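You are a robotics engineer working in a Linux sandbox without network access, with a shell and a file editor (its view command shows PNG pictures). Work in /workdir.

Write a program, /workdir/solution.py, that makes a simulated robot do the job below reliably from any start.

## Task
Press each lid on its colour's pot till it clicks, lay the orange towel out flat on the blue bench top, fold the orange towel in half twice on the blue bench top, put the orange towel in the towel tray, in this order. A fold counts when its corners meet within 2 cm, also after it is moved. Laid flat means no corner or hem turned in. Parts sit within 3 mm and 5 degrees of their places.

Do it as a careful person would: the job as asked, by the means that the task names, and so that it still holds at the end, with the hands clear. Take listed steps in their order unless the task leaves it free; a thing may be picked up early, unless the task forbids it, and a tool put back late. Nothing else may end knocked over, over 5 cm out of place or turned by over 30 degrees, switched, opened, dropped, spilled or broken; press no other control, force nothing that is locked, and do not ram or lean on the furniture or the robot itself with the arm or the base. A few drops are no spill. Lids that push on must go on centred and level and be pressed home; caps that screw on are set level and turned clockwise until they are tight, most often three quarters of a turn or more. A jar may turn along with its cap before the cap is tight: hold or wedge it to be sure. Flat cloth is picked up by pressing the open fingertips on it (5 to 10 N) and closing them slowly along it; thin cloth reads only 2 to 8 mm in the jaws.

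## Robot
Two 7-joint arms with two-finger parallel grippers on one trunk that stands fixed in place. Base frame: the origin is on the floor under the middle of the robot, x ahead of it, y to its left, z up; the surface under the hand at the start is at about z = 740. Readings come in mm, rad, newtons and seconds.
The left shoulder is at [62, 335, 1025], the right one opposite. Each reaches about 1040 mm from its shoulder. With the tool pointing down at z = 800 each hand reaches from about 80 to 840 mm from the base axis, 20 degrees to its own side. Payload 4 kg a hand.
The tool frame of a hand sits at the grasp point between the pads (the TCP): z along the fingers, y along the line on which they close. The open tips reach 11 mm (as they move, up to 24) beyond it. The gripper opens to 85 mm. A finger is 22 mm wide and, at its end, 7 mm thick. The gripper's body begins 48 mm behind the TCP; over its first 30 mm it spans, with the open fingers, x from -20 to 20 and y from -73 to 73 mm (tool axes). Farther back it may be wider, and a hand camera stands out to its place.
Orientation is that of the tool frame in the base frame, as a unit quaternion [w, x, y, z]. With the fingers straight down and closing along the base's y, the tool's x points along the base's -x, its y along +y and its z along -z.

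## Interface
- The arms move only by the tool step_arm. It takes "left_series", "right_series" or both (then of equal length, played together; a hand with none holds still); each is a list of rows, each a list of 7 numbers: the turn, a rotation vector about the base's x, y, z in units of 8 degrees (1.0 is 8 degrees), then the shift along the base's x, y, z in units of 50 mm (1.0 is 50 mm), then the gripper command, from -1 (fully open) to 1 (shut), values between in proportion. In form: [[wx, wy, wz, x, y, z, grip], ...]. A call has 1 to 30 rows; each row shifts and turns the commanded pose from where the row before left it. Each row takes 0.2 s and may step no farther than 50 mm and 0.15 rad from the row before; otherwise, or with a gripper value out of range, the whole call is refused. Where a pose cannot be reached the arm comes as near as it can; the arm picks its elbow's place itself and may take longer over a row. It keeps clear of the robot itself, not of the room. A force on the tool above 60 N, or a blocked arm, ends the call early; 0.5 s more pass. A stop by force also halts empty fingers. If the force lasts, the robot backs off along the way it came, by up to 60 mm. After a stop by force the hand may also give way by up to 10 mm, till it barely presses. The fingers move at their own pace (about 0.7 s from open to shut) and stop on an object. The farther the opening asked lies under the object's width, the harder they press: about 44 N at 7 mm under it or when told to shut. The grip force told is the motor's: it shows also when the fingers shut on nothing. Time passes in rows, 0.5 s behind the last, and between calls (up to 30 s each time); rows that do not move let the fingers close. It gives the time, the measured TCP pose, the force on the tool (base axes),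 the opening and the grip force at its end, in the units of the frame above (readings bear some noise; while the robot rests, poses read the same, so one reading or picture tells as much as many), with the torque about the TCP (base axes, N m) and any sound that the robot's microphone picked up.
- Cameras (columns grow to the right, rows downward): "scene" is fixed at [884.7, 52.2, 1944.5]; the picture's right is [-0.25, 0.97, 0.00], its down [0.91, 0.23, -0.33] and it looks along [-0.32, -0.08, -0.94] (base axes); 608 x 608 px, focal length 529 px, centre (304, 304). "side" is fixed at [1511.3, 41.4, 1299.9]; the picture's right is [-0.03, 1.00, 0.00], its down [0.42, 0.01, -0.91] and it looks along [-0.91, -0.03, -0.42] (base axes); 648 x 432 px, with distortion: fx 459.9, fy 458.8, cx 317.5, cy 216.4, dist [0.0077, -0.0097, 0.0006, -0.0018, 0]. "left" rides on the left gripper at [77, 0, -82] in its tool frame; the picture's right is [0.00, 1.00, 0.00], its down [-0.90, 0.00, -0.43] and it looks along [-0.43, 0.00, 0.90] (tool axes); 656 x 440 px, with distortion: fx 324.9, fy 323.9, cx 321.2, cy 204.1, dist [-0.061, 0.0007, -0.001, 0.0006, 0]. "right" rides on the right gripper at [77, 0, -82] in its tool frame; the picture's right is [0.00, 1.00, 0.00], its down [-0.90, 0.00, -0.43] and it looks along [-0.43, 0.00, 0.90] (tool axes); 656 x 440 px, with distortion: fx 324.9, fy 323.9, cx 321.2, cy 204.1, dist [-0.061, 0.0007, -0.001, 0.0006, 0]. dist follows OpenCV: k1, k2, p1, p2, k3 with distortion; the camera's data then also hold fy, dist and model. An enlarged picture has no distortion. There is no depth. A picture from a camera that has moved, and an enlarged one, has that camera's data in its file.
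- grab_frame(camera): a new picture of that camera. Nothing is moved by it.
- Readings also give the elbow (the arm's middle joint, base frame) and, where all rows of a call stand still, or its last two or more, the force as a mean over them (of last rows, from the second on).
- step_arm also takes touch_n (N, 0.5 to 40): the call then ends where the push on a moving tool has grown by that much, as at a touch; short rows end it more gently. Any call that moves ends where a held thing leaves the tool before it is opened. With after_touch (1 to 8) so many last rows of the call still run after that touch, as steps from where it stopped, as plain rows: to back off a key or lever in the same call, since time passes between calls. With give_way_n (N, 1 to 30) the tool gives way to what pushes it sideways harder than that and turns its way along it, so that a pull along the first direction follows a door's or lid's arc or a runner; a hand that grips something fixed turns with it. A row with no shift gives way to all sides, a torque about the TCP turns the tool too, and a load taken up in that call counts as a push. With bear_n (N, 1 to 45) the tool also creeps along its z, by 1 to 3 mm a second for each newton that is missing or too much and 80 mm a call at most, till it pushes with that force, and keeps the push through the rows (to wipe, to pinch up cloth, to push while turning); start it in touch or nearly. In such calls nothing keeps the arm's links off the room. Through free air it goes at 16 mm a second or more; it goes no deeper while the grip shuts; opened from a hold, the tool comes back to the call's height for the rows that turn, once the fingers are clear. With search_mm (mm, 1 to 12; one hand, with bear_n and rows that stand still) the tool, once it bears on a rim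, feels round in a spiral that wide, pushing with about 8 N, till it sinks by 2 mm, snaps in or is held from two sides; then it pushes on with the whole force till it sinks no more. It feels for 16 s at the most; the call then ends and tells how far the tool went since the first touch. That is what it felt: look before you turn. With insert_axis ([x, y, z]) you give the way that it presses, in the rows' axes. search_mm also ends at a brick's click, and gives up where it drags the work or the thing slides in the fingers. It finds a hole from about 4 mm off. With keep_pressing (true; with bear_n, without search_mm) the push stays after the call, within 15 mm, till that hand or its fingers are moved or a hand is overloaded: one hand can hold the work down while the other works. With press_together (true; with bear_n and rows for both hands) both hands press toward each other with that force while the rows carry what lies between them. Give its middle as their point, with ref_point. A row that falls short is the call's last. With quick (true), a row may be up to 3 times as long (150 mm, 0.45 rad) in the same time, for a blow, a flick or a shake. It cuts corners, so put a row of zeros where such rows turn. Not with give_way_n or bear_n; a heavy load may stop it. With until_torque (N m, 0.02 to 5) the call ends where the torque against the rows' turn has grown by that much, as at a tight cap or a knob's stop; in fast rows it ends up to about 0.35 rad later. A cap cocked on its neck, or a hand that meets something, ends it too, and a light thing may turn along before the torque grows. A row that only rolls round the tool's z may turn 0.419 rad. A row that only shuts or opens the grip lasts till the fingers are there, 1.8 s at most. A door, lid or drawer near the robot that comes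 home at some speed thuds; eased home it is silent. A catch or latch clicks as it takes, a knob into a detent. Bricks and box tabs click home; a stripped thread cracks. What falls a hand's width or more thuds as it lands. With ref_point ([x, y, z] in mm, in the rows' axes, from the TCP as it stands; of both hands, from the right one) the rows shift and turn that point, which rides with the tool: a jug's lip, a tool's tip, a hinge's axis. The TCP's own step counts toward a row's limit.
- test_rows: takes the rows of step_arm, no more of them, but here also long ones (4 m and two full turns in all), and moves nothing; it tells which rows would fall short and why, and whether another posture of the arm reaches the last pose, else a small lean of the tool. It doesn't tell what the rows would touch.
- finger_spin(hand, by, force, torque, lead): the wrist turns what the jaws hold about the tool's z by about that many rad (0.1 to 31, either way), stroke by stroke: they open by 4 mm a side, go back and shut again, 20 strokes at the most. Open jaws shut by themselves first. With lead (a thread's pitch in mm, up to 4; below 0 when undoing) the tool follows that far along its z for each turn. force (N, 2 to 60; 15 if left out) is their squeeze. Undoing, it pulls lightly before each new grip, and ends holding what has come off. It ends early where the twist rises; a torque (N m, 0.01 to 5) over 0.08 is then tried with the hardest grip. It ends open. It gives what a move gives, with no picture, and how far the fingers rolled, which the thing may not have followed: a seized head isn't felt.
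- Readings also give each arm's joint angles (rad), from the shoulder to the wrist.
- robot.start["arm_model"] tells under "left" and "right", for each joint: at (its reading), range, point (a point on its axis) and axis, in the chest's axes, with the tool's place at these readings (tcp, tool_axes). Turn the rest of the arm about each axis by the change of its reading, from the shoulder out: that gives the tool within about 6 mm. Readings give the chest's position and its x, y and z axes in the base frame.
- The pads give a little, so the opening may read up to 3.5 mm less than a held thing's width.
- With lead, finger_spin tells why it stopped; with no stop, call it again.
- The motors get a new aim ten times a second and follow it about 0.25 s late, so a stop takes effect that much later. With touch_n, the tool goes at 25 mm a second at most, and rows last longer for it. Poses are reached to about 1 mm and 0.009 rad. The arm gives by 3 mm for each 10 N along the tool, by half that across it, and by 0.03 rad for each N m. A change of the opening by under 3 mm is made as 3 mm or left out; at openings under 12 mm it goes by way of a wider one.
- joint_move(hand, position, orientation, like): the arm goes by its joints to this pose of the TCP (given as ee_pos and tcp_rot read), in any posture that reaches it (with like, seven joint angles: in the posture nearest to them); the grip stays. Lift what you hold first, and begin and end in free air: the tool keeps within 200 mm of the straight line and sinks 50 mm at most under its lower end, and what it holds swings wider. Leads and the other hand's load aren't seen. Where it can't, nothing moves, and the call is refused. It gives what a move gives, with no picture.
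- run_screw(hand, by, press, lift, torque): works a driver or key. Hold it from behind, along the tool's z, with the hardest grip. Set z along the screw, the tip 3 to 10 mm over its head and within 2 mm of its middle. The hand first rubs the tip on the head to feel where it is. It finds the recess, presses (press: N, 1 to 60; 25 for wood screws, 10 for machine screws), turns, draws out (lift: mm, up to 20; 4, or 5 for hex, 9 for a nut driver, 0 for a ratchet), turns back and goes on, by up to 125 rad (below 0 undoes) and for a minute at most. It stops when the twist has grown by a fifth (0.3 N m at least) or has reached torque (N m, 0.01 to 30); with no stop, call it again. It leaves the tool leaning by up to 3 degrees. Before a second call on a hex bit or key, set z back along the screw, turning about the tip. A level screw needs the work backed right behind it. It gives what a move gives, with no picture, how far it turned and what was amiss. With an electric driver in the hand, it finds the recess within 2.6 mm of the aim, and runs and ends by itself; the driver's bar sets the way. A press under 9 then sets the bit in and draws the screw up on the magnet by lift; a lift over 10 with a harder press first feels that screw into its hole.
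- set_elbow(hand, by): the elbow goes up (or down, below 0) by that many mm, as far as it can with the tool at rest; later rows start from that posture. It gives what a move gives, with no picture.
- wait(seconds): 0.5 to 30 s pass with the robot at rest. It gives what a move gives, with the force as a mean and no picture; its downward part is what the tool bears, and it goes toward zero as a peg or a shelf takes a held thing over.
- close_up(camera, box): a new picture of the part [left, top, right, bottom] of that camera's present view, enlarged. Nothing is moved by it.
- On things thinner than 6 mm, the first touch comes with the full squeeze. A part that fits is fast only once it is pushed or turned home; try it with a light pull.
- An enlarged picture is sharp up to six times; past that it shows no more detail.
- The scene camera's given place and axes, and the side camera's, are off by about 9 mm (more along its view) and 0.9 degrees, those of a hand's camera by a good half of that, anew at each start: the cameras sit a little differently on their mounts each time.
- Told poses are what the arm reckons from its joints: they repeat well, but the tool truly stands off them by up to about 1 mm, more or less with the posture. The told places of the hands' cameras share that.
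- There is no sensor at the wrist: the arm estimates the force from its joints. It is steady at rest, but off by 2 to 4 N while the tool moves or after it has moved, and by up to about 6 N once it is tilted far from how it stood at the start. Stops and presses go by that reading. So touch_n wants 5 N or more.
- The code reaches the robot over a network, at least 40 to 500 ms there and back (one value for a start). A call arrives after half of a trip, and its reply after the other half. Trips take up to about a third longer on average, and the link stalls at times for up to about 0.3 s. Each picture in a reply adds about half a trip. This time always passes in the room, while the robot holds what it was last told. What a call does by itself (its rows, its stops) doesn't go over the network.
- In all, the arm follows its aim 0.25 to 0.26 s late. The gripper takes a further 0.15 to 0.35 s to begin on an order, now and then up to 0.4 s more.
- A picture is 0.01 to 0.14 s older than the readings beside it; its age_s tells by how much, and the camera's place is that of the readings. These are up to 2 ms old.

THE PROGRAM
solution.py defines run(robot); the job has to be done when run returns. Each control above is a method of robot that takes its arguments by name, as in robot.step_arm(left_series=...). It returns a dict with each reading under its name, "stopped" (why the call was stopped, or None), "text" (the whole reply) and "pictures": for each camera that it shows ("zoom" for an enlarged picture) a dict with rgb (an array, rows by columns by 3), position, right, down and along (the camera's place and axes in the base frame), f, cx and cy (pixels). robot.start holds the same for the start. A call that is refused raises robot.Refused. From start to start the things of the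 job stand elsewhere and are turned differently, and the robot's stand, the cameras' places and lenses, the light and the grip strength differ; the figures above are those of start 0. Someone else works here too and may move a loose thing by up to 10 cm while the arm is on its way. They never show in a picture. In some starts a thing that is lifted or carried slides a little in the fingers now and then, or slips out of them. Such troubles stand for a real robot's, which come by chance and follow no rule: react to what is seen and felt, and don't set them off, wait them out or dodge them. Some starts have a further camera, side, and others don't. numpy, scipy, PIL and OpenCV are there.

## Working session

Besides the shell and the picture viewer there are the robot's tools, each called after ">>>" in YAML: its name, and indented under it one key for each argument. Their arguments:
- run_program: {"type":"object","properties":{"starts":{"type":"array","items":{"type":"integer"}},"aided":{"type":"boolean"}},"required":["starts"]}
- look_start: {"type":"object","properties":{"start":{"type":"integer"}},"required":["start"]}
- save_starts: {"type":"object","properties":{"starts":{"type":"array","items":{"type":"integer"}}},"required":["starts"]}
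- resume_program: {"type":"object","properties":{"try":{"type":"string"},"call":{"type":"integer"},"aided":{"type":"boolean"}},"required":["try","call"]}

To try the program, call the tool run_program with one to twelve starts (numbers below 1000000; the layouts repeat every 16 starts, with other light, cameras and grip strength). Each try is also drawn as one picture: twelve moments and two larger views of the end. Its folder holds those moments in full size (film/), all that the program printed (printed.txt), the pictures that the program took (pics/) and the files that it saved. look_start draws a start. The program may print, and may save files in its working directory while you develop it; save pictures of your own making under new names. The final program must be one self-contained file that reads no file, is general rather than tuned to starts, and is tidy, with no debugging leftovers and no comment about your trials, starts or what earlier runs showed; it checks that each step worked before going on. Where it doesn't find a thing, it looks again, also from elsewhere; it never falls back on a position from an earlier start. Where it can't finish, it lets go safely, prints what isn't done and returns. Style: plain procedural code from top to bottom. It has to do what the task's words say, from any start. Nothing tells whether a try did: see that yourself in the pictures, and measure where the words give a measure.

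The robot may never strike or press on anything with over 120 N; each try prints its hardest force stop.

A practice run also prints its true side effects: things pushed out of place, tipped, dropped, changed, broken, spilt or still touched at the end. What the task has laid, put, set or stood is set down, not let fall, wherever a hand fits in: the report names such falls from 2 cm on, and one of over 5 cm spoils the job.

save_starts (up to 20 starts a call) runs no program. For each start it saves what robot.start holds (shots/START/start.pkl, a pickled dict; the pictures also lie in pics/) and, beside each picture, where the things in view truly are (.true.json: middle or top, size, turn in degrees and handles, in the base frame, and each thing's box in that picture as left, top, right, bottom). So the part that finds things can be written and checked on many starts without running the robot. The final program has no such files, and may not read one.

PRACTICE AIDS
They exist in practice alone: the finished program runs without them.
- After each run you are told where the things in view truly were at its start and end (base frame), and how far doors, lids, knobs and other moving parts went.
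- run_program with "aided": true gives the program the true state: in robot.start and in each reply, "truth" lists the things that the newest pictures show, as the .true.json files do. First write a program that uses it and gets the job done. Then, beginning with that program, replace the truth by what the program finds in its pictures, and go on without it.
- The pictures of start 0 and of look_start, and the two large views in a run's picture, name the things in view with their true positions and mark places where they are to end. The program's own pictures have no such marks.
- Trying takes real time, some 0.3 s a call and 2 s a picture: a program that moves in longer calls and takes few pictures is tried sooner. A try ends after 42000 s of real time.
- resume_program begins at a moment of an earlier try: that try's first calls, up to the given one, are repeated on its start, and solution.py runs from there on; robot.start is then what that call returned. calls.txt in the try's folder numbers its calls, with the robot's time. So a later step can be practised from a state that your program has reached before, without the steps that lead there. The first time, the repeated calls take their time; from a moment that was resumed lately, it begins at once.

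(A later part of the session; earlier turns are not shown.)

```bash
cd /workdir/runs/003_start0; cut -c1-1100 printed.txt; cat calls.txt; cat pics/003_zoom.json; python3 -c "
import cv2,numpy as np
ims=[cv2.imread('pics/'+f) for f in ['002_right.png','003_zoom.png','004_zoom.png','005_zoom.png']]
print([i.shape for i in ims])
H=max(i.shape[0] for i in ims);W=max(i.shape[1] for i in ims)
ims=[cv2.copyMakeBorder(i,0,H-i.shape[0],0,W-i.shape[1],0) for i in ims]
cv2.imwrite('/workdir/v/a.png',np.vstack([np.hstack(ims[:2]),np.hstack(ims[2:])]))"
```

```text
/workdir/runs/003_start0 ['.link', 'solution.py', 'printed.txt', 'pics'] True
['Refused', 'start']
[{'name': 'red pot lid', 'centre': [600.0, -494.0, 746.0], 'size': [49.0, 49.0, 12.0], 'yaw': -144.0, 'tilt': 0, 'foot_top_z': [740.0, 752.0]}, {'name': 'yellow pot lid', 'centre': [489.0, -548.0, 746.0], 'size': [49.0, 49.0, 12.0], 'yaw': -126.0, 'tilt': 0, 'foot_top_z': [740.0, 752.0]}, {'name': 'green pot lid', 'centre': [332.0, -488.0, 746.0], 'size': [49.0, 49.0, 12.0], 'yaw': 11.0, 'tilt': 0, 'foot_top_z': [740.0, 752.0]}, {'name': 'purple pot lid', 'centre': [433.0, -651.0, 746.0], 'size': [49.0, 49.0, 12.0], 'yaw': 5.0, 'tilt': 0, 'foot_top_z': [740.0, 752.0]}, {'name': 'orange towel', 'centre': [563.0, -28.0, 757.0], 'corners': [[672.0, 23.0, 747.0], [527.0, 131.0, 741.0], [472.0, -66.0, 741.0], [634.0, -135.0, 743.0]], 'top_z': 807.0, 'own_corners': [[536.0, -58.0, 741.0], [634.0, -135.0, 743.0], [642.0, -44.0, 741.0], [527.0, 131.0, 741.0]], 'lies_open': 0.31}, {'name': 'blue bench top', 'top': [680.0, -100.0, 740.0], 'size': [1380.0, 700.0], 'yaw': -90.0}, {'name': 'tray', 'top': [636.0, 304.0, 744.0], 'size': [234.0, 294.0], 'yaw': -97.0}, {'name': 'towel tray', 'centre'
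5.208356142044067 {'stopped': None, 'text': "time: 1.8\nleft_ee_pos: [541.6, 43.3, 1082.0]\nleft_tcp_rot: [0.0, 0.0, 1.0, 0.0]\nleft_ft_force: [-0.9, 0.0, 0.2]\nleft_torque: [-0.04, -0.12, 0.01]\nleft_gripper_width: 85.0\nleft_grasp_force: 0.1\nleft_joint angles: [0.417, 0.646, -0.283, 0.852, 0.169, 1.662, 2.512]\nleft_elbow: [292.9, 233.2, 1362.1]\nright_ee_pos: [497.0, -422.6, 887.4]\nright_tcp_rot: [0.0, 0.0, 1.0, 0.0]\nright_ft_force: [-0.1, 1.1, 2.7]\nright_torque: [-0.11, -0.02, 0.0]\nright_gripper_width: 85.0\nright_grasp_force: 0.0\nright_joint angles: [0.414, 0.656, 0.979, 1.773, -0.621, 1.056, -2.347]\nright_elbow: [301.9, -233.0, 1355.0]\nright joints allow a turn about the tool's z of: [1.222, -6.283]\nchest position: [-0.1, 0.0, 1025.0]\nchest axes: [[1.0, 0.0, 0.0], [0.0, 1.0, 0.0], [0.0, 0.0, 1.0]]", 'time': 1.8, 'left_ee_pos': [541.6, 43.3, 1082.0], 'left_tcp_rot': [0.0, 0.0, 1.0, 0.0], 'left_ft_force': [-0.9, 0.0, 0.2], 'left_torque': [-0.04, -0.12, 0.01], 'left_gripper_width': 85.0, 'left_grasp_force': 0.1, 'left_joint angles': [0.417, 0.646, -0.283, 0.852, 0.169, 1
1.4323534965515137 {'stopped': None, 'text': 'taken', 'taken': '', 'truth': [{'name': 'red pot lid', 'centre': [600.0, -494.0, 746.0], 'size': [49.0, 49.0, 12.0], 'yaw': -144.0, 'tilt': 0, 'foot_top_z': [740.0, 752.0]}, {'name': 'yellow pot lid', 'centre': [489.0, -548.0, 746.0], 'size': [49.0, 49.0, 12.0], 'yaw': -126.0, 'tilt': 0, 'foot_top_z': [740.0, 752.0]}, {'name': 'green pot lid', 'centre': [332.0, -488.0, 746.0], 'size': [49.0, 49.0, 12.0], 'yaw': 11.0, 'tilt': 0, 'foot_top_z': [740.0, 752.0]}, {'name': 'purple pot lid', 'centre': [433.0, -651.0, 746.0], 'size': [49.0, 49.0, 12.0], 'yaw': 5.0, 'tilt': 0, 'foot_top_z': [740.0, 752.0]}, {'name': 'orange towel', 'centre': [563.0, -28.0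, 757.0], 'corners': [[672.0, 23.0, 747.0], [527.0, 131.0, 741.0], [472.0, -66.0, 741.0], [634.0, -135.0, 743.0]], 'top_z': 807.0, 'own_corners': [[536.0, -58.0, 741.0], [634.0, -135.0, 743.0], [642.0, -44.0, 741.0], [527.0, 131.0, 741.0]], 'lies_open': 0.31}, {'name': 'blue bench top', 'top': [680.0, -100.0, 740.0], 'size': [1380.0, 700.0], 'yaw': -90.0}, {'name': 'tray', 'top': [636.0, 304.0, 74
1.5893166065216064 {'stopped': None, 'text': '2.17 times; it has an f, cx and cy of its own', '2.17 times; it has an f, cx and cy of its own': '', 'truth': [{'name': 'red pot lid', 'centre': [600.0, -494.0, 746.0], 'size': [49.0, 49.0, 12.0], 'yaw': -144.0, 'tilt': 0, 'foot_top_z': [740.0, 752.0]}, {'name': 'yellow pot lid', 'centre': [489.0, -548.0, 746.0], 'size': [49.0, 49.0, 12.0], 'yaw': -126.0, 'tilt': 0, 'foot_top_z': [740.0, 752.0]}, {'name': 'green pot lid', 'centre': [332.0, -488.0, 746.0], 'size': [49.0, 49.0, 12.0], 'yaw': 11.0, 'tilt': 0, 'foot_top_z': [740.0, 752.0]}, {'name': 'purple pot lid', 'centre': [433.0, -651.0, 746.0], 'size': [49.0, 49.0, 12.0], 'yaw': 5.0, 'tilt': 0, 'foot_top_z': [740.0, 752.0]}, {'name': 'orange towel', 'centre': [563.0, -28.0, 757.0], 'corners': [[672.0, 23.0, 747.0], [527.0, 131.0, 741.0], [472.0, -66.0, 741.0], [634.0, -135.0, 743.0]], 'top_z': 807.0, 'own_corners': [[536.0, -58.0, 741.0], [634.0, -135.0, 743.0], [642.0, -44.0, 741.0], [527.0, 131.0, 741.0]], 'lies_open': 0.31}, {'name': 'blue bench top', 'top': [680.0, -100.0, 740.0], '
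{'zoom': {'position': array([ 884.7,   52.2, 1944.5]), 'right': array([-0.249 ,  0.9685,  0.    ]), 'down': array([ 0.9133,  0.2348, -0.3328]), 'along': array([-0.3223, -0.0829, -0.943 ]), 'f': 1891.5, 'cx': 264.7, 'cy': 139.5, 'age_s': 0.124, 'rgb': (608, 608, 3)}}
1.15433931350708 {'stopped': None, 'text': 'right hand would fall short: row 1 (row 1: joint 7 at its end (1 is at the shoulder); short by 95.0 mm and 0.0 rad; no clear posture reaches the last pose from here; it does with the tool turned by [0.0, -0.524, 0.0] rad about the base axes)', 'right hand would fall short': 'row 1 (row 1: joint 7 at its end (1 is at the shoulder); short by 95.0 mm and 0.0 rad; no clear posture reaches the last pose from here; it does with the tool turned by [0.0, -0.524, 0.0] rad about the base axes)', 'truth': [{'name': 'red pot lid', 'centre': [600.0, -494.0, 746.0], 'size': [49.0, 49.0, 12.0], 'yaw': -144.0, 'tilt': 0, 'foot_top_z': [740.0, 752.0]}, {'name': 'yellow pot lid', 'centre': [489.0, -548.0, 746.0], 'size': [49.0, 49.0, 12.0], 'yaw': -126.0, 'tilt': 0, 'foot_top_z': [740.0, 752.0]}, {'name': 'green pot lid', 'centre': [332.0, -488.0, 746.0], 'size': [49.0, 49.0, 12.0], 'yaw': 11.0, 'tilt': 0, 'foot_top_z': [740.0, 752.0]}, {'name': 'purple pot lid', 'centre': [433.0, -651.0, 746.0], 'size': [49.0, 49.0, 12.0], 'yaw': 5.0, 'tilt': 0, 'foot_top_z
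10.402422904968262 {'stopped': None, 'text': 'time: 8.8\nleft_ee_pos: [541.7, 43.3, 1081.8]\nleft_tcp_rot: [0.0, 0.0, 1.0, 0.0]\nleft_ft_force: [-0.9, 0.0, 0.3]\nleft_mean force: [-0.83, -0.01, 0.28]\nleft_torque: [-0.03, -0.11, 0.02]\nleft_gripper_width: 85.0\nleft_grasp_force: 0.2\nleft_joint angles: [0.419, 0.648, -0.283, 0.85, 0.169, 1.662, 2.512]\nleft_elbow: [292.9, 233.2, 1362.1]\nright_ee_pos: [497.2, -422.6, 887.8]\nright_tcp_rot: [0.001, 0.0, 1.0, 0.0]\nright_ft_force: [0.1, 1.0, 2.7]\nright_mean force: [-0.01, 1.04, 2.63]\nright_torque: [-0.11, -0.02, -0.02]\nright_gripper_width: 85.0\nright_grasp_force: 0.1\nright_joint angles: [0.414, 0.656, 0.981, 1.773, -0.621, 1.056, -2.347]\nright_elbow: [301.9, -233.0, 1355.0]\nchest position: [-0.1, 0.0, 1025.0]\nchest axes: [[1.0, 0.0, 0.0], [0.0, 1.0, 0.0], [0.0, 0.0, 1.0]]', 'time': 8.8, 'left_ee_pos': [541.7, 43.3, 1081.8], 'left_tcp_rot': [0.0, 0.0, 1.0, 0.0], 'left_ft_force': [-0.9, 0.0, 0.3], 'left_mean force': [-0.83, -0.01, 0.28], 'left_torque': [-0.03, -0.11, 0.02], 'left_gripper_width': 85.0, 'left_grasp_force': 0.2, 'le
1 1.8 s step_arm
2 1.9 s grab_frame
3 2.2 s close_up
4 2.5 s close_up
5 2.7 s close_up
6 3.0 s test_rows
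7 8.8 s wait
{"position": [420.6, -423.9, 969.9], "right": [-0.0016, 1.0, -0.0003], "down": [0.9021, 0.0016, 0.4317], "along": [0.4317, 0.0003, -0.9021], "f": 706.6, "cx": 285.9, "cy": 230.6, "age_s": 0.127}[(440, 656, 3), (444, 656, 3), (608, 608, 3), (436, 648, 3)]
```

View /workdir/v/a.png

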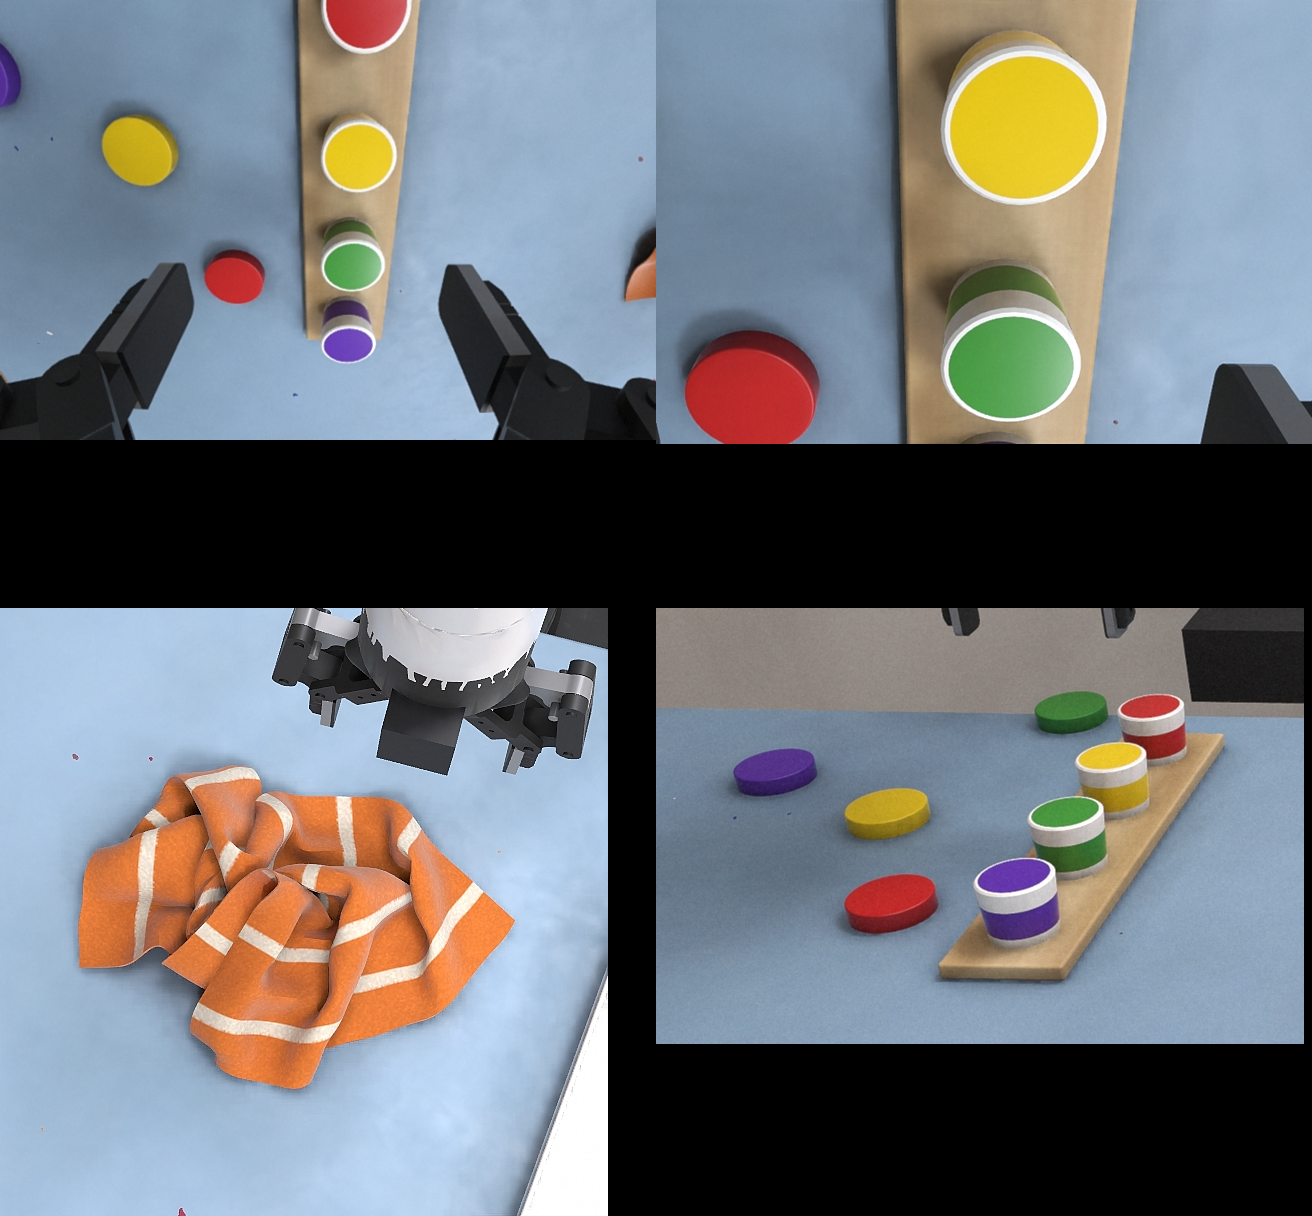

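```bash
cd /workdir; which gcc g++ cc clang tcc; python3 -c "import numba" ; cat > dev/lib.py <<'E'
import numpy as np, cv2, time
from scipy.spatial.transform import Rotation as Rot, Slerp

HANDS=('left','right')
SHOULDER={'left':np.array([62.,335,1025]),'right':np.array([62.,-335,1025])}
DOWN=np.diag([-1.,1,-1])
class S: pass
def init(robot):
    S.robot=robot; S.last=robot.start
    S.pos={};S.rot={};S.grip={}
    for h in HANDS:
        sync(h); w=S.last[h+'_gripper_width']
        S.grip[h]=0.0 if w<10 else w
    S.t0=time.time()
def quat(q): return Rot.from_quat([q[1],q[2],q[3],q[0]]).as_matrix()
def sync(h):
    S.pos[h]=np.array(S.last[h+'_ee_pos'],float); S.rot[h]=quat(S.last[h+'_tcp_rot'])
def rz(d): return Rot.from_euler('z',d,degrees=True).as_matrix()
def rv(axis,d):
    a=np.array(axis,float); return Rot.from_rotvec(a/np.linalg.norm(a)*np.radians(d)).as_matrix()
def down(yaw): return rz(yaw)@DOWN
def gcmd(w): return float(np.clip(1-2*w/85,-1,1))
def rep(tag=''):
    r=S.last
    print(f"[{tag}] t={r['time']} real={time.time()-S.t0:.0f} stop={r['stopped']}", *[f"\n   {h[0]} p={r[h+'_ee_pos']} cmd={np.round(S.pos[h],1).tolist()} F={r[h+'_ft_force']} w={r[h+'_gripper_width']} gf={r[h+'_grasp_force']} q={r[h+'_joint angles']}" for h in HANDS])
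    extra=[l for l in r['text'].split('\n') if not any(l.startswith(p) for p in('time','left_','right_','chest')) and 'joints allow' not in l]
    if extra: print('   ',extra)
def towel(r=None):
    for t in (r or S.last).get('truth',[]):
        if t['name']=='orange towel': return t
def play(tracks,**kw):
    """tracks: hand -> list of (pos, rot, width)"""
    n=max(len(t) for t in tracks.values())
    for i in range(0,n,30):
        args={}
        for h,t in tracks.items():
            t=list(t)+[t[-1]]*(n-len(t))
            rows=[];p,R=S.pos[h],S.rot[h]
            for q,Q,w in t[i:i+30]:
                rows.append([*(np.degrees(Rot.from_matrix(Q@R.T).as_rotvec())/8),*((np.array(q)-p)/50),gcmd(w)])
                p,R=np.array(q,float),Q
            S.pos[h],S.rot[h],S.grip[h]=p,R,w
            args[h+'_series']=[[float(v) for v in r] for r in rows]
        S.last=S.robot.step_arm(**args,**kw)
        if S.last['stopped'] or kw.get('bear_n') or kw.get('touch_n'):
            for h in tracks: sync(h)
        if S.last['stopped']: break
    return S.last
def line(p0,R0,w0,p1,R1,w1,n):
    d=Rot.from_matrix(R1@R0.T).as_rotvec()
    return [(p0+(np.array(p1)-p0)*k/n,Rot.from_rotvec(d*k/n).as_matrix()@R0,w0+(w1-w0)*k/n) for k in range(1,n+1)]
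def legs(ways,step=45,turn=8):
    """ways: list of dict hand->(pos,rot,width); None keeps"""
    hs={h for w in ways for h in w if h in HANDS}
    cur={h:(S.pos[h],S.rot[h],S.grip[h]) for h in hs}; tr={h:[] for h in hs}
    for w in ways:
        nx={h:tuple(c if v is None else v for c,v in zip(cur[h],w.get(h,(None,)*3))) for h in hs}
        n=max([w.get('n',1)]+[int(np.ceil(max(np.linalg.norm(np.array(nx[h][0])-cur[h][0])/w.get('step',step),np.degrees(Rot.from_matrix(nx[h][1]@cur[h][1].T).magnitude())/turn)-1e-6)) for h in hs])
        for h in hs:
            tr[h]+=line(*cur[h],*nx[h],n); cur[h]=(np.array(nx[h][0],float),nx[h][1],nx[h][2])
    return tr
def go(*ways,step=45,**kw): return play(legs(ways,step),**kw)
def mv(h,p=None,R=None,w=None,step=45,n=1,**kw): return go({h:(p,R,w),'n':n},step=step,**kw)
def pic(c):
    r=S.robot.grab_frame(camera=c); S.seen=r; return r['pictures'][c]
def zoom(c,box):
    r=S.robot.close_up(camera=c,box=[int(b) for b in box]); S.seen=r; return r['pictures']['zoom']
def project(c,P):
    P=np.atleast_2d(P)-c['position']; z=P@c['along']; x=P@c['right']/z; y=P@c['down']/z
    k1,k2,p1,p2,k3=c.get('dist',np.zeros(5)); r2=x*x+y*y; g=1+k1*r2+k2*r2**2+k3*r2**3
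    return np.stack([c['cx']+c['f']*(x*g+2*p1*x*y+p2*(r2+2*x*x)),c['cy']+c.get('fy',c['f'])*(y*g+p1*(r2+2*y*y)+2*p2*x*y)],1)
def zoom_at(cam,P,rad):
    c=S.cams[cam] if hasattr(S,'cams') and cam in S.cams else None
    if cam in HANDS:
        R=quat(S.last[cam+'_tcp_rot']); p=np.array(S.last[cam+'_ee_pos'])
        c=dict(position=p+R@[77,0,-82],right=R@[0,1,0],down=R@[-.902,0,-.431],along=R@[-.431,0,.902],f=324.9,cx=321.2,cy=204.1); H,W=440,656
    else: H,W=c['rgb'].shape[:2]
    u,v=project(c,P)[0]; s=rad*c['f']/((np.array(P)-c['position'])@c['along'])
    return zoom(cam,[max(0,u-s*W/H),max(0,v-s),min(W,u+s*W/H),min(H,v+s)])
def cams(start):
    import pickle
    S.cams={k:v for k,v in pickle.load(open(f'/workdir/shots/{start}/start.pkl','rb'))['pictures'].items() if k not in HANDS}
def aim(z,x):
    z=np.array(z,float);z/=np.linalg.norm(z);x=np.array(x,float);x-=z*(x@z);x/=np.linalg.norm(x)
    return np.stack([x,np.cross(z,x),z],1)
E
cat > dev/sheet.py <<'E'
import sys,glob,cv2,numpy as np,os
run=sorted(glob.glob('/workdir/runs/'+sys.argv[1]+'*'))[-1]
pat=sys.argv[2] if len(sys.argv)>2 else '*'
cols=int(sys.argv[3]) if len(sys.argv)>3 else 3
W=int(sys.argv[4]) if len(sys.argv)>4 else 600
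fs=[]
for p in pat.split(','):
    if '-' in p and p[0].isdigit():
        a,b=map(int,p.split('-')); fs+=[f for f in sorted(glob.glob(run+'/pics/*.png')) if a<=int(os.path.basename(f).split('_')[0])<=b]
    elif p[0]=='/': fs+=sorted(glob.glob(run+p))
    else: fs+=[f for f in sorted(glob.glob(run+'/pics/'+p+'*.png')) if not os.path.basename(f).startswith('000')]
ims=[]
for f in fs:
    im=cv2.imread(f); s=min(W/im.shape[1],W*.72/im.shape[0]); im=cv2.resize(im,None,fx=s,fy=s,interpolation=cv2.INTER_AREA)
    im=cv2.copyMakeBorder(im,0,int(W*.72)+1-im.shape[0],0,W+1-im.shape[1],0); cv2.putText(im,os.path.basename(f)[:-4],(5,18),0,.55,(0,255,255),2); ims.append(im)
while len(ims)%cols: ims.append(ims[0]*0)
cv2.imwrite('/workdir/v/a.png',np.vstack([np.hstack(ims[i:i+cols]) for i in range(0,len(ims),cols)]))
print(run,len(fs))
E
cat > solution.py <<'E'
import sys; sys.path.insert(0,'/workdir/dev')
from lib import *
def run(robot):
    init(robot); cams(0)
    c=np.array([527,131.]); d=np.array([0.12,-0.99])
    g=c+d*25
    # right hand watches
    Rw=aim([0.15,0.8,-0.55],[0,0,1])
    go({'left':([*g,900],down(90),40),'right':([520,-200,950],down(100),85)}); rep('over')
    go({'left':([*g,775],down(180),40),'right':([500,-30,890],down(270),85)}); rep('over')
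    mv('right',[530,-20,860],rv([1,0,0],25)@down(270));rep('watch')
    mv('left',[*g,755],step=5,touch_n=6); rep('touch')
    zoom_at('right',[*g,750],60); zoom_at('left',[*g,750],60)
    mv('left',n=3,bear_n=7); rep('bear')
    mv('left',w=20,n=4,bear_n=7); rep('half')
    zoom_at('right',[*g,750],60); zoom_at('left',[*g,750],60)
    mv('left',w=0,n=4,bear_n=7); rep('shut')
    zoom_at('right',[*g,750],60); zoom_at('left',[*g,750],60); print(towel(S.seen))
    mv('left',S.pos['left']+[0,0,40],step=15); rep('lift')
    zoom_at('right',[*g,770],60); zoom_at('left',[*g,770],60); print(towel(S.seen))
    mv('right',[450,-400,1000],down(200))
    mv('left',[560,50,1100]);
    mv('left',[560,50,1350],rv([1,0,0],-45)@down(180)); rep('high')
    zoom_at('side',[560,50,1080],350); print(towel(S.seen))
    pic('scene')
    S.last=robot.wait(seconds=1); rep('wait')
    zoom_at('side',[560,50,1080],350); print(towel(S.seen))
E
```

```text
which: no gcc in (/usr/local/sbin:/usr/local/bin:/usr/sbin:/usr/bin:/sbin:/bin)
which: no g++ in (/usr/local/sbin:/usr/local/bin:/usr/sbin:/usr/bin:/sbin:/bin)
which: no cc in (/usr/local/sbin:/usr/local/bin:/usr/sbin:/usr/bin:/sbin:/bin)
which: no clang in (/usr/local/sbin:/usr/local/bin:/usr/sbin:/usr/bin:/sbin:/bin)
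which: no tcc in (/usr/local/sbin:/usr/local/bin:/usr/sbin:/usr/bin:/sbin:/bin)
Traceback (most recent call last):
  File "<string>", line 1, in <module>
    import numba
ModuleNotFoundError: No module named 'numba'
```

>>> run_program:
  starts: [0]
  aided: true

```text
start 0: the program ran to its end; ended at 37 s after 23 calls; force stops 0; side effects: cu towel is still touched; picture: runs/004_start0/film.png
truly, at the start (base frame, mm): red pot lid middle [600.0, -494.0, 746.0], turned -144.0 degrees; yellow pot lid middle [489.0, -548.0, 746.0], turned -126.0 degrees; green pot lid middle [332.0, -488.0, 746.0], turned 11.0 degrees; purple pot lid middle [433.0, -651.0, 746.0], turned 5.0 degrees; orange towel middle [563.0, -28.0, 757.0], its own corners [[536.0, -58.0, 741.0], [634.0, -135.0, 743.0], [642.0, -44.0, 741.0], [527.0, 131.0, 741.0]], 31% lying open; blue bench top top [680.0, -100.0, 740.0], turned -90.0 degrees; tray top [636.0, 304.0, 744.0], turned -97.0 degrees; towel tray middle [636.0, 304.0, 757.0], turned -97.0 degrees
truly, at the end (base frame, mm): red pot lid middle [600.0, -494.0, 746.0], turned -144.0 degrees; yellow pot lid middle [489.0, -548.0, 746.0], turned -126.0 degrees; green pot lid middle [332.0, -488.0, 746.0], turned 11.0 degrees; purple pot lid middle [433.0, -651.0, 746.0], turned 5.0 degrees; orange towel middle [558.0, 30.0, 1093.0], its own corners [[569.0, 55.0, 946.0], [566.0, -31.0, 851.0], [653.0, 14.0, 1088.0], [558.0, 32.0, 1317.0]], 13% lying open; blue bench top top [680.0, -100.0, 740.0], turned -90.0 degrees; tray top [636.0, 304.0, 744.0], turned -97.0 degrees
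t] t=22.7 real=150 stop=None 
   l p=[531.2, 104.6, 766.0] cmd=[531.2, 104.6, 766.0] F=[2.0, -1.3, 7.0] w=2.8 gf=9.3 q=[0.696, 0.859, 0.424, 1.588, -0.452, 0.791, -0.082] 
   r p=[530.6, -20.7, 860.9] cmd=[530.0, -20.0, 860.0] F=[0.9, 0.7, 0.1] w=85.0 gf=0.0 q=[0.086, 0.747, -0.454, 1.588, -0.15, 0.689, 1.279]
{'name': 'orange towel', 'centre': [563.0, -27.0, 757.0], 'corners': [[672.0, 24.0, 749.0], [507.0, 104.0, 741.0], [476.0, -77.0, 750.0], [634.0, -135.0, 743.0]], 'top_z': 807.0, 'own_corners': [[536.0, -58.0, 741.0], [634.0, -135.0, 743.0], [644.0, -45.0, 741.0], [531.0, 113.0, 740.0]], 'lies_open': 0.31}
[lift] t=24.5 real=166 stop=None 
   l p=[529.4, 105.9, 802.4] cmd=[531.2, 104.6, 806.0] F=[1.7, 0.5, 1.1] w=2.8 gf=8.1 q=[0.71, 0.794, 0.447, 1.578, -0.417, 0.862, -0.106] 
   r p=[530.7, -20.7, 860.8] cmd=[530.0, -20.0, 860.0] F=[0.7, 0.8, 0.0] w=85.0 gf=0.1 q=[0.086, 0.747, -0.454, 1.588, -0.15, 0.691, 1.279]
{'name': 'orange towel', 'centre': [563.0, -25.0, 758.0], 'corners': [[667.0, 40.0, 744.0], [505.0, 105.0, 777.0], [476.0, -77.0, 750.0], [634.0, -135.0, 743.0]], 'top_z': 808.0, 'own_corners': [[536.0, -58.0, 741.0], [634.0, -135.0, 743.0], [644.0, -45.0, 741.0], [530.0, 112.0, 770.0]], 'lies_open': 0.32}
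[high] t=34.8 real=242 stop=None 
   l p=[557.7, 50.9, 1344.4] cmd=[560.0, 50.0, 1350.0] F=[-0.6, -1.1, -2.1] w=2.8 gf=8.7 q=[0.122, 0.73, 0.22, 0.042, -1.124, 2.04, -0.682] 
   r p=[451.4, -399.8, 1000.0] cmd=[450.0, -400.0, 1000.0] F=[-0.2, -0.2, 1.8] w=85.0 gf=0.1 q=[-0.157, 0.262, 0.035, 1.707, -0.014, 1.178, 0.548]
{'name': 'orange towel', 'centre': [556.0, 28.0, 1093.0], 'corners': [[661.0, 17.0, 1090.0], [610.0, 112.0, 1071.0], [488.0, 70.0, 934.0], [490.0, -36.0, 898.0]], 'top_z': 1336.0, 'own_corners': [[565.0, 65.0, 946.0], [562.0, -40.0, 852.0], [661.0, 17.0, 1090.0], [558.0, 32.0, 1317.0]], 'lies_open': 0.14}
[wait] t=37.0 real=260 stop=None 
   l p=[557.7, 51.0, 1344.4] cmd=[560.0, 50.0, 1350.0] F=[-0.6, -1.1, -2.1] w=2.8 gf=8.8 q=[0.122, 0.73, 0.22, 0.042, -1.122, 2.04, -0.682] 
   r p=[451.4, -399.8, 1000.0] cmd=[450.0, -400.0, 1000.0] F=[-0.2, -0.3, 1.8] w=85.0 gf=0.1 q=[-0.157, 0.262, 0.035, 1.707, -0.014, 1.178, 0.548]
{'name': 'orange towel', 'centre': [557.0, 30.0, 1093.0], 'corners': [[653.0, 14.0, 1088.0], [615.0, 117.0, 1074.0], [492.0, 70.0, 934.0], [493.0, -36.0, 898.0]], 'top_z': 1336.0, 'own_corners': [[568.0, 62.0, 946.0], [564.0, -32.0, 851.0], [653.0, 14.0, 1088.0], [558.0, 32.0, 1317.0]], 'lies_open': 0.13}
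```

```bash
cd /workdir; d=$(ls -d runs/* | tail -1); cat $d/printed.txt; python3 dev/sheet.py $(basename $d)
```

```text
[over] t=3.2 real=10 stop=None 
   l p=[530.5, 105.6, 900.3] cmd=[530.0, 106.2, 900.0] F=[-0.6, 0.3, 2.2] w=40.2 gf=0.0 q=[0.489, 0.63, 0.079, 1.456, -0.054, 1.059, 1.176] 
   r p=[520.6, -199.9, 949.8] cmd=[520.0, -200.0, 950.0] F=[-0.5, -0.5, 2.6] w=85.0 gf=0.1 q=[0.654, 0.524, 0.59, 1.555, -0.302, 1.155, -1.403]
[over] t=8.3 real=29 stop=None 
   l p=[530.4, 106.5, 774.3] cmd=[530.0, 106.2, 775.0] F=[0.1, -1.7, -0.2] w=40.2 gf=0.1 q=[0.7, 0.846, 0.435, 1.585, -0.449, 0.815, -0.082] 
   r p=[500.6, -30.9, 890.8] cmd=[500.0, -30.0, 890.0] F=[0.1, 0.1, 1.3] w=85.0 gf=0.0 q=[0.482, 0.677, -0.195, 1.419, 0.141, 1.059, 0.869]
[watch] t=9.9 real=44 stop=None 
   l p=[530.4, 106.0, 775.0] cmd=[530.0, 106.2, 775.0] F=[0.5, -1.4, 0.2] w=40.2 gf=0.0 q=[0.698, 0.845, 0.433, 1.585, -0.449, 0.815, -0.08] 
   r p=[530.9, -20.8, 860.9] cmd=[530.0, -20.0, 860.0] F=[0.9, 0.7, -0.1] w=85.0 gf=0.1 q=[0.086, 0.747, -0.454, 1.588, -0.152, 0.689, 1.279]
[touch] t=11.4 real=56 stop=stopped in row 4 (left hand): the force on the tool changed by as much as was asked; the commanded pose now lies on the row's line, as far along as the tool got 
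   l p=[530.0, 105.6, 764.0] cmd=[530.0, 105.6, 764.0] F=[0.2, -1.4, 1.0] w=40.2 gf=0.2 q=[0.695, 0.862, 0.422, 1.588, -0.456, 0.792, -0.077] 
   r p=[530.7, -20.7, 860.9] cmd=[530.0, -20.0, 860.0] F=[0.8, 0.6, -0.1] w=85.0 gf=0.1 q=[0.086, 0.747, -0.454, 1.588, -0.15, 0.689, 1.279]
    ["stopped in row 4 (left hand): the force on the tool changed by as much as was asked; the commanded pose now lies on the row's line, as far along as the tool got"]
[bear] t=13.2 real=75 stop=None 
   l p=[530.8, 105.5, 763.6] cmd=[530.8, 105.5, 763.6] F=[-1.4, -0.5, 7.2] w=40.9 gf=0.8 q=[0.695, 0.864, 0.422, 1.587, -0.456, 0.791, -0.077] 
   r p=[530.6, -20.7, 860.9] cmd=[530.0, -20.0, 860.0] F=[0.8, 0.6, 0.0] w=85.0 gf=0.1 q=[0.086, 0.747, -0.454, 1.588, -0.15, 0.689, 1.279]
[half] t=15.5 real=92 stop=None 
   l p=[531.1, 105.8, 765.3] cmd=[531.1, 105.8, 765.3] F=[-1.5, -0.3, 8.3] w=18.5 gf=0.4 q=[0.693, 0.859, 0.422, 1.592, -0.456, 0.787, -0.075] 
   r p=[530.6, -20.7, 860.9] cmd=[530.0, -20.0, 860.0] F=[1.1, 0.7, 0.0] w=85.0 gf=0.1 q=[0.086, 0.747, -0.454, 1.588, -0.15, 0.689, 1.279]
[shut] t=22.7 real=150 stop=None 
   l p=[531.2, 104.6, 766.0] cmd=[531.2, 104.6, 766.0] F=[2.0, -1.3, 7.0] w=2.8 gf=9.3 q=[0.696, 0.859, 0.424, 1.588, -0.452, 0.791, -0.082] 
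   r p=[530.6, -20.7, 860.9] cmd=[530.0, -20.0, 860.0] F=[0.9, 0.7, 0.1] w=85.0 gf=0.0 q=[0.086, 0.747, -0.454, 1.588, -0.15, 0.689, 1.279]
{'name': 'orange towel', 'centre': [563.0, -27.0, 757.0], 'corners': [[672.0, 24.0, 749.0], [507.0, 104.0, 741.0], [476.0, -77.0, 750.0], [634.0, -135.0, 743.0]], 'top_z': 807.0, 'own_corners': [[536.0, -58.0, 741.0], [634.0, -135.0, 743.0], [644.0, -45.0, 741.0], [531.0, 113.0, 740.0]], 'lies_open': 0.31}
[lift] t=24.5 real=166 stop=None 
   l p=[529.4, 105.9, 802.4] cmd=[531.2, 104.6, 806.0] F=[1.7, 0.5, 1.1] w=2.8 gf=8.1 q=[0.71, 0.794, 0.447, 1.578, -0.417, 0.862, -0.106] 
   r p=[530.7, -20.7, 860.8] cmd=[530.0, -20.0, 860.0] F=[0.7, 0.8, 0.0] w=85.0 gf=0.1 q=[0.086, 0.747, -0.454, 1.588, -0.15, 0.691, 1.279]
{'name': 'orange towel', 'centre': [563.0, -25.0, 758.0], 'corners': [[667.0, 40.0, 744.0], [505.0, 105.0, 777.0], [476.0, -77.0, 750.0], [634.0, -135.0, 743.0]], 'top_z': 808.0, 'own_corners': [[536.0, -58.0, 741.0], [634.0, -135.0, 743.0], [644.0, -45.0, 741.0], [530.0, 112.0, 770.0]], 'lies_open': 0.32}
[high] t=34.8 real=242 stop=None 
   l p=[557.7, 50.9, 1344.4] cmd=[560.0, 50.0, 1350.0] F=[-0.6, -1.1, -2.1] w=2.8 gf=8.7 q=[0.122, 0.73, 0.22, 0.042, -1.124, 2.04, -0.682] 
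   r p=[451.4, -399.8, 1000.0] cmd=[450.0, -400.0, 1000.0] F=[-0.2, -0.2, 1.8] w=85.0 gf=0.1 q=[-0.157, 0.262, 0.035, 1.707, -0.014, 1.178, 0.548]
{'name': 'orange towel', 'centre': [556.0, 28.0, 1093.0], 'corners': [[661.0, 17.0, 1090.0], [610.0, 112.0, 1071.0], [488.0, 70.0, 934.0], [490.0, -36.0, 898.0]], 'top_z': 1336.0, 'own_corners': [[565.0, 65.0, 946.0], [562.0, -40.0, 852.0], [661.0, 17.0, 1090.0], [558.0, 32.0, 1317.0]], 'lies_open': 0.14}
[wait] t=37.0 real=260 stop=None 
   l p=[557.7, 51.0, 1344.4] cmd=[560.0, 50.0, 1350.0] F=[-0.6, -1.1, -2.1] w=2.8 gf=8.8 q=[0.122, 0.73, 0.22, 0.042, -1.122, 2.04, -0.682] 
   r p=[451.4, -399.8, 1000.0] cmd=[450.0, -400.0, 1000.0] F=[-0.2, -0.3, 1.8] w=85.0 gf=0.1 q=[-0.157, 0.262, 0.035, 1.707, -0.014, 1.178, 0.548]
{'name': 'orange towel', 'centre': [557.0, 30.0, 1093.0], 'corners': [[653.0, 14.0, 1088.0], [615.0, 117.0, 1074.0], [492.0, 70.0, 934.0], [493.0, -36.0, 898.0]], 'top_z': 1336.0, 'own_corners': [[568.0, 62.0, 946.0], [564.0, -32.0, 851.0], [653.0, 14.0, 1088.0], [558.0, 32.0, 1317.0]], 'lies_open': 0.13}
/workdir/runs/004_start0 11
```

View /workdir/v/a.png

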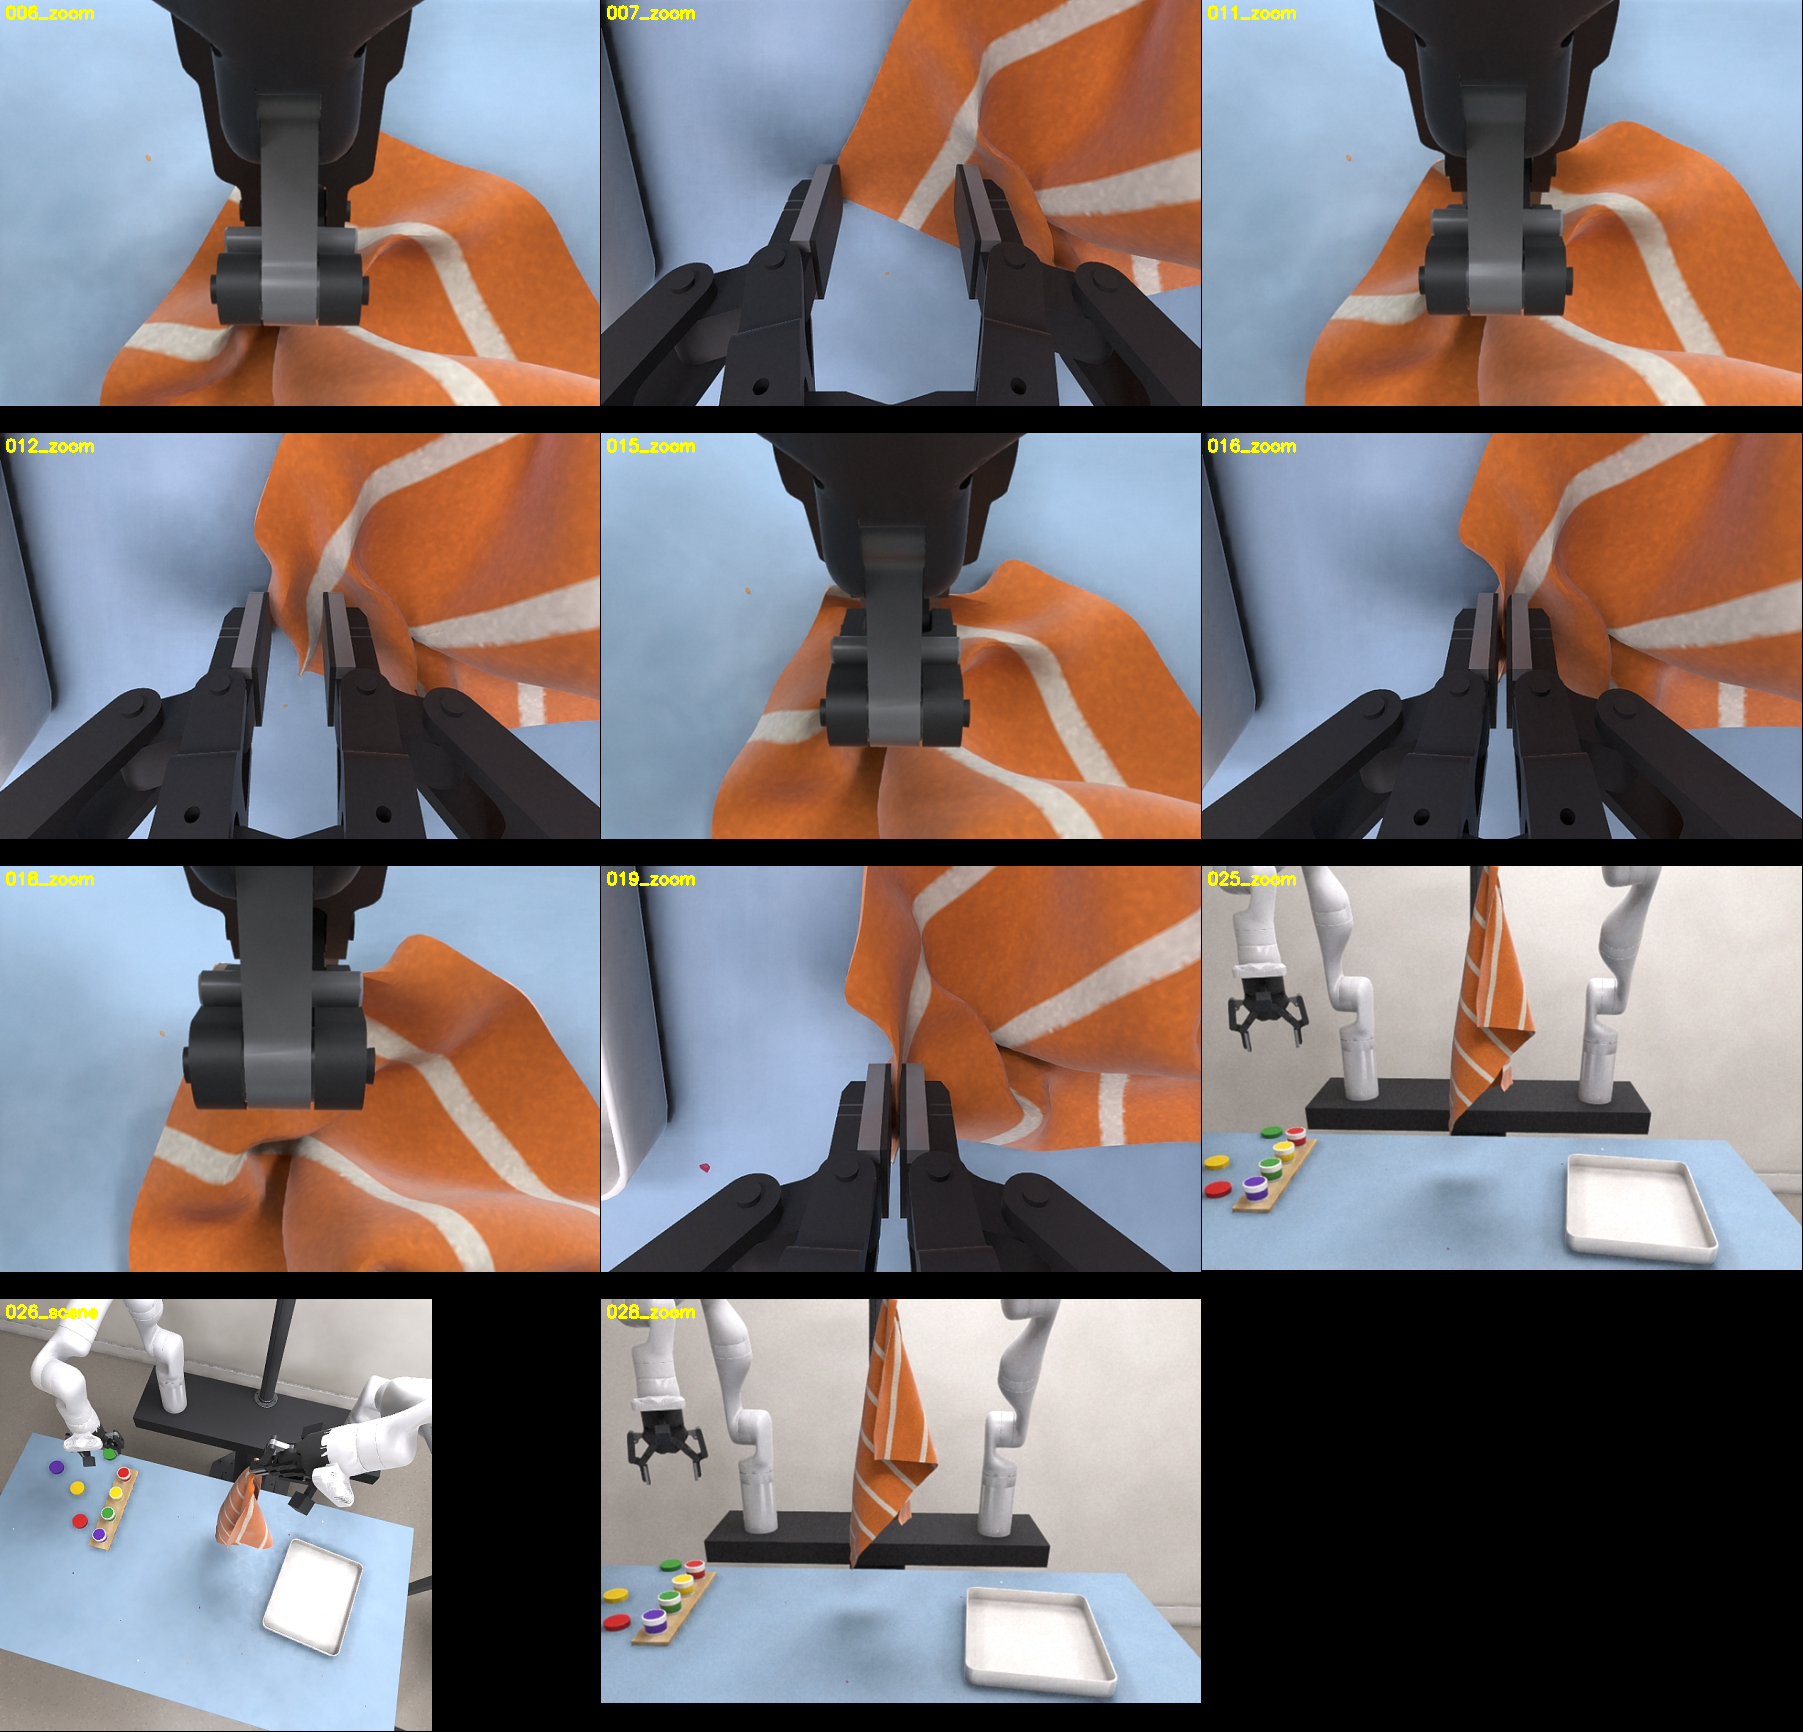

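```bash
cd /workdir; cat >> dev/lib.py <<'E'

import pickle
def log(tag,cam):
    r=S.seen
    S.n=getattr(S,'n',0)+1
    pickle.dump(dict(tag=tag,cam=cam,truth=r.get('truth'),state={k:v for k,v in S.last.items() if k not in('pictures','text')}),open(f'log_{S.n:02d}_{tag}.pkl','wb'))
def tw(tag=''):
    t=towel(); print(f"  <{tag}> t={S.last['time']} real={time.time()-S.t0:.0f} own={np.round(t['own_corners']).astype(int).tolist()} open={t['lies_open']} top={t['top_z']} w={S.last['left_gripper_width']},{S.last['right_gripper_width']} err={[round(float(np.linalg.norm(S.pos[h]-S.last[h+'_ee_pos'])),1) for h in HANDS]} F={S.last['left_ft_force']},{S.last['right_ft_force']} {S.last['stopped'] or ''}")
    return np.array(t['own_corners'])
def thing(name):
    for t in S.last['truth']:
        if t['name']==name: return t
def unit(v): v=np.array(v,float); return v/np.linalg.norm(v)
def azim(h,p): d=np.array(p)[:2]-SHOULDER[h][:2]; return np.degrees(np.arctan2(d[1],d[0]))
def reach_ok(h,p,R,dmax=705,bmax=105):
    w=np.array(p)-310*R[:,2]-SHOULDER[h]; D=np.linalg.norm(w)
    if D>dmax: return False
    r=np.hypot(*w[:2]); el=np.arctan2(w[2],r)-np.arccos(np.clip((314.3**2+D*D-420.8**2)/(2*314.3*D),-1,1))
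    f=np.array([*(w[:2]/r*np.cos(el)),np.sin(el)])
    return np.degrees(np.arccos(f@R[:,2]))<bmax
def lean(h,p,R):
    a=np.radians(azim(h,p)); ax=[np.sin(a),-np.cos(a),0]
    for t in range(0,91,2):
        Q=rv(ax,t)@R
        if reach_ok(h,p,Q): return Q
    return Q
def yaw_for(h,p,d,pref=180):
    """yaw whose closing line lies along d, nearest to azimuth+pref"""
    y=np.degrees(np.arctan2(d[1],d[0]))-90; c=azim(h,p)+pref
    return c+(y-c+90)%180-90
E
cat > solution.py <<'E'
import sys; sys.path.insert(0,'/workdir/dev')
from lib import *
YAW={}
def P(h,p,yaw=None,w=None):
    if yaw is not None: YAW[h]=yaw
    return (np.array(p,float),lean(h,p,down(YAW[h])),w)
def snap(tag,c):
    log(tag,pic(c))
def pinch(h,g,d,W=36,pref=180):
    y=yaw_for(h,g,d,pref)
    go({h:P(h,[*g,860],y,W)})
    snap('near',h)
    go({h:P(h,[*g,775])},{h:P(h,[*g,765]),'step':6})
    tr=legs([{h:(None,None,W),'n':2},{h:(None,None,W/2)},{h:(None,None,0)}])
    z=S.pos[h].copy()
    play(tr,bear_n=7); tw('pinched')
    S.pos[h]=z+[0,0,S.pos[h][2]-z[2]-3]
def run(robot):
    init(robot)
    b=thing('blue bench top')['top']; yc=b[1]-50; x0=b[0]-350
    c=tw('start'); mid=np.array(towel()['centre'])
    d=unit((mid-c[3])[:2]); g=c[3][:2]+d*20
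    go({'left':P('left',[*g,960],90),'right':P('right',[480,yc-330,1000],90)},{'left':P('left',[*g,900],yaw_for('left',g,d)),'right':P('right',[480,yc-330,1000],170)})
    pinch('left',g,d)
    xm=max(x0+170,500)
    go({'left':P('left',[*g,820]),'step':25},{'left':P('left',[xm,yc-60,1100])},{'left':P('left',[xm,yc-120,1290],150),'right':P('right',[xm-50,yc-380,1000])},{'n':3}); tw('hang')
    snap('hang','side')
    go({'left':P('left',[xm,yc-100,1240])},{'left':P('left',[xm,yc+230,980]),'right':P('right',[xm,yc-130,980],180)},step=35); c=tw('trail')
    snap('trail','right'); snap('trail','side')
    d=unit((c[3]-c[1])[:2]); g=c[1][:2]+d*22
    pinch('right',g,d)
    go({'right':P('right',[*g,830]),'step':25},{'left':P('left',[xm,yc+215,1080],180),'right':P('right',[xm,yc-215,1080],180)},{'left':P('left',[xm,yc+228,1080]),'right':P('right',[xm,yc-228,1080]),'n':4},{'n':3}); tw('diag')
    snap('diag','side')
    go({'left':P('left',[xm-60,yc+228,1030]),'right':P('right',[xm-60,yc-228,1030])},{'left':P('left',[xm+170,yc+225,820]),'right':P('right',[xm+170,yc-225,820])},{'left':P('left',[xm+200,yc+200,800]),'right':P('right',[xm+200,yc-200,785])},step=30); tw('laid')
    mv('right',w=40)
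    go({'right':P('right',[xm+200,yc-200,880])},{'right':P('right',[xm+50,yc-60,1020],180,85)}); c=tw('let go')
    snap('peaks','right'); snap('peaks','side')
    d=unit((c[3]-c[2])[:2]); e=unit((c[1]-c[2])[:2]); g=c[2][:2]+d*18+e*20
    pinch('right',g,e,pref=215)
    xf=x0+470
    go({'right':P('right',[*g,850]),'left':P('left',[xm+200,yc+190,870]),'step':25},{'left':P('left',[xf-60,yc+130,1200],90),'right':P('right',[xf-60,yc-130,1200],270)},{'n':3}); tw('two')
    snap('two','side')
    go({'left':P('left',[xf,yc+132,1180]),'right':P('right',[xf,yc-132,1180])},{'left':P('left',[x0+130,yc+132,810]),'right':P('right',[x0+130,yc-132,810])},{'left':P('left',[x0+60,yc+132,772]),'right':P('right',[x0+60,yc-132,772])},step=35); tw('down')
    snap('down','side')
    go({'left':(None,None,36),'right':(None,None,36)})
    go({'left':P('left',[x0+50,yc+132,850]),'right':P('right',[x0+50,yc-132,850]),'step':25},{'left':P('left',[x0+150,yc+250,1050],150,85),'right':P('right',[x0+150,yc-250,1050],210,85)}); tw('flat')
    snap('flat','left'); snap('flat','right'); snap('flat','scene')
E
```

```text
(no output)
```

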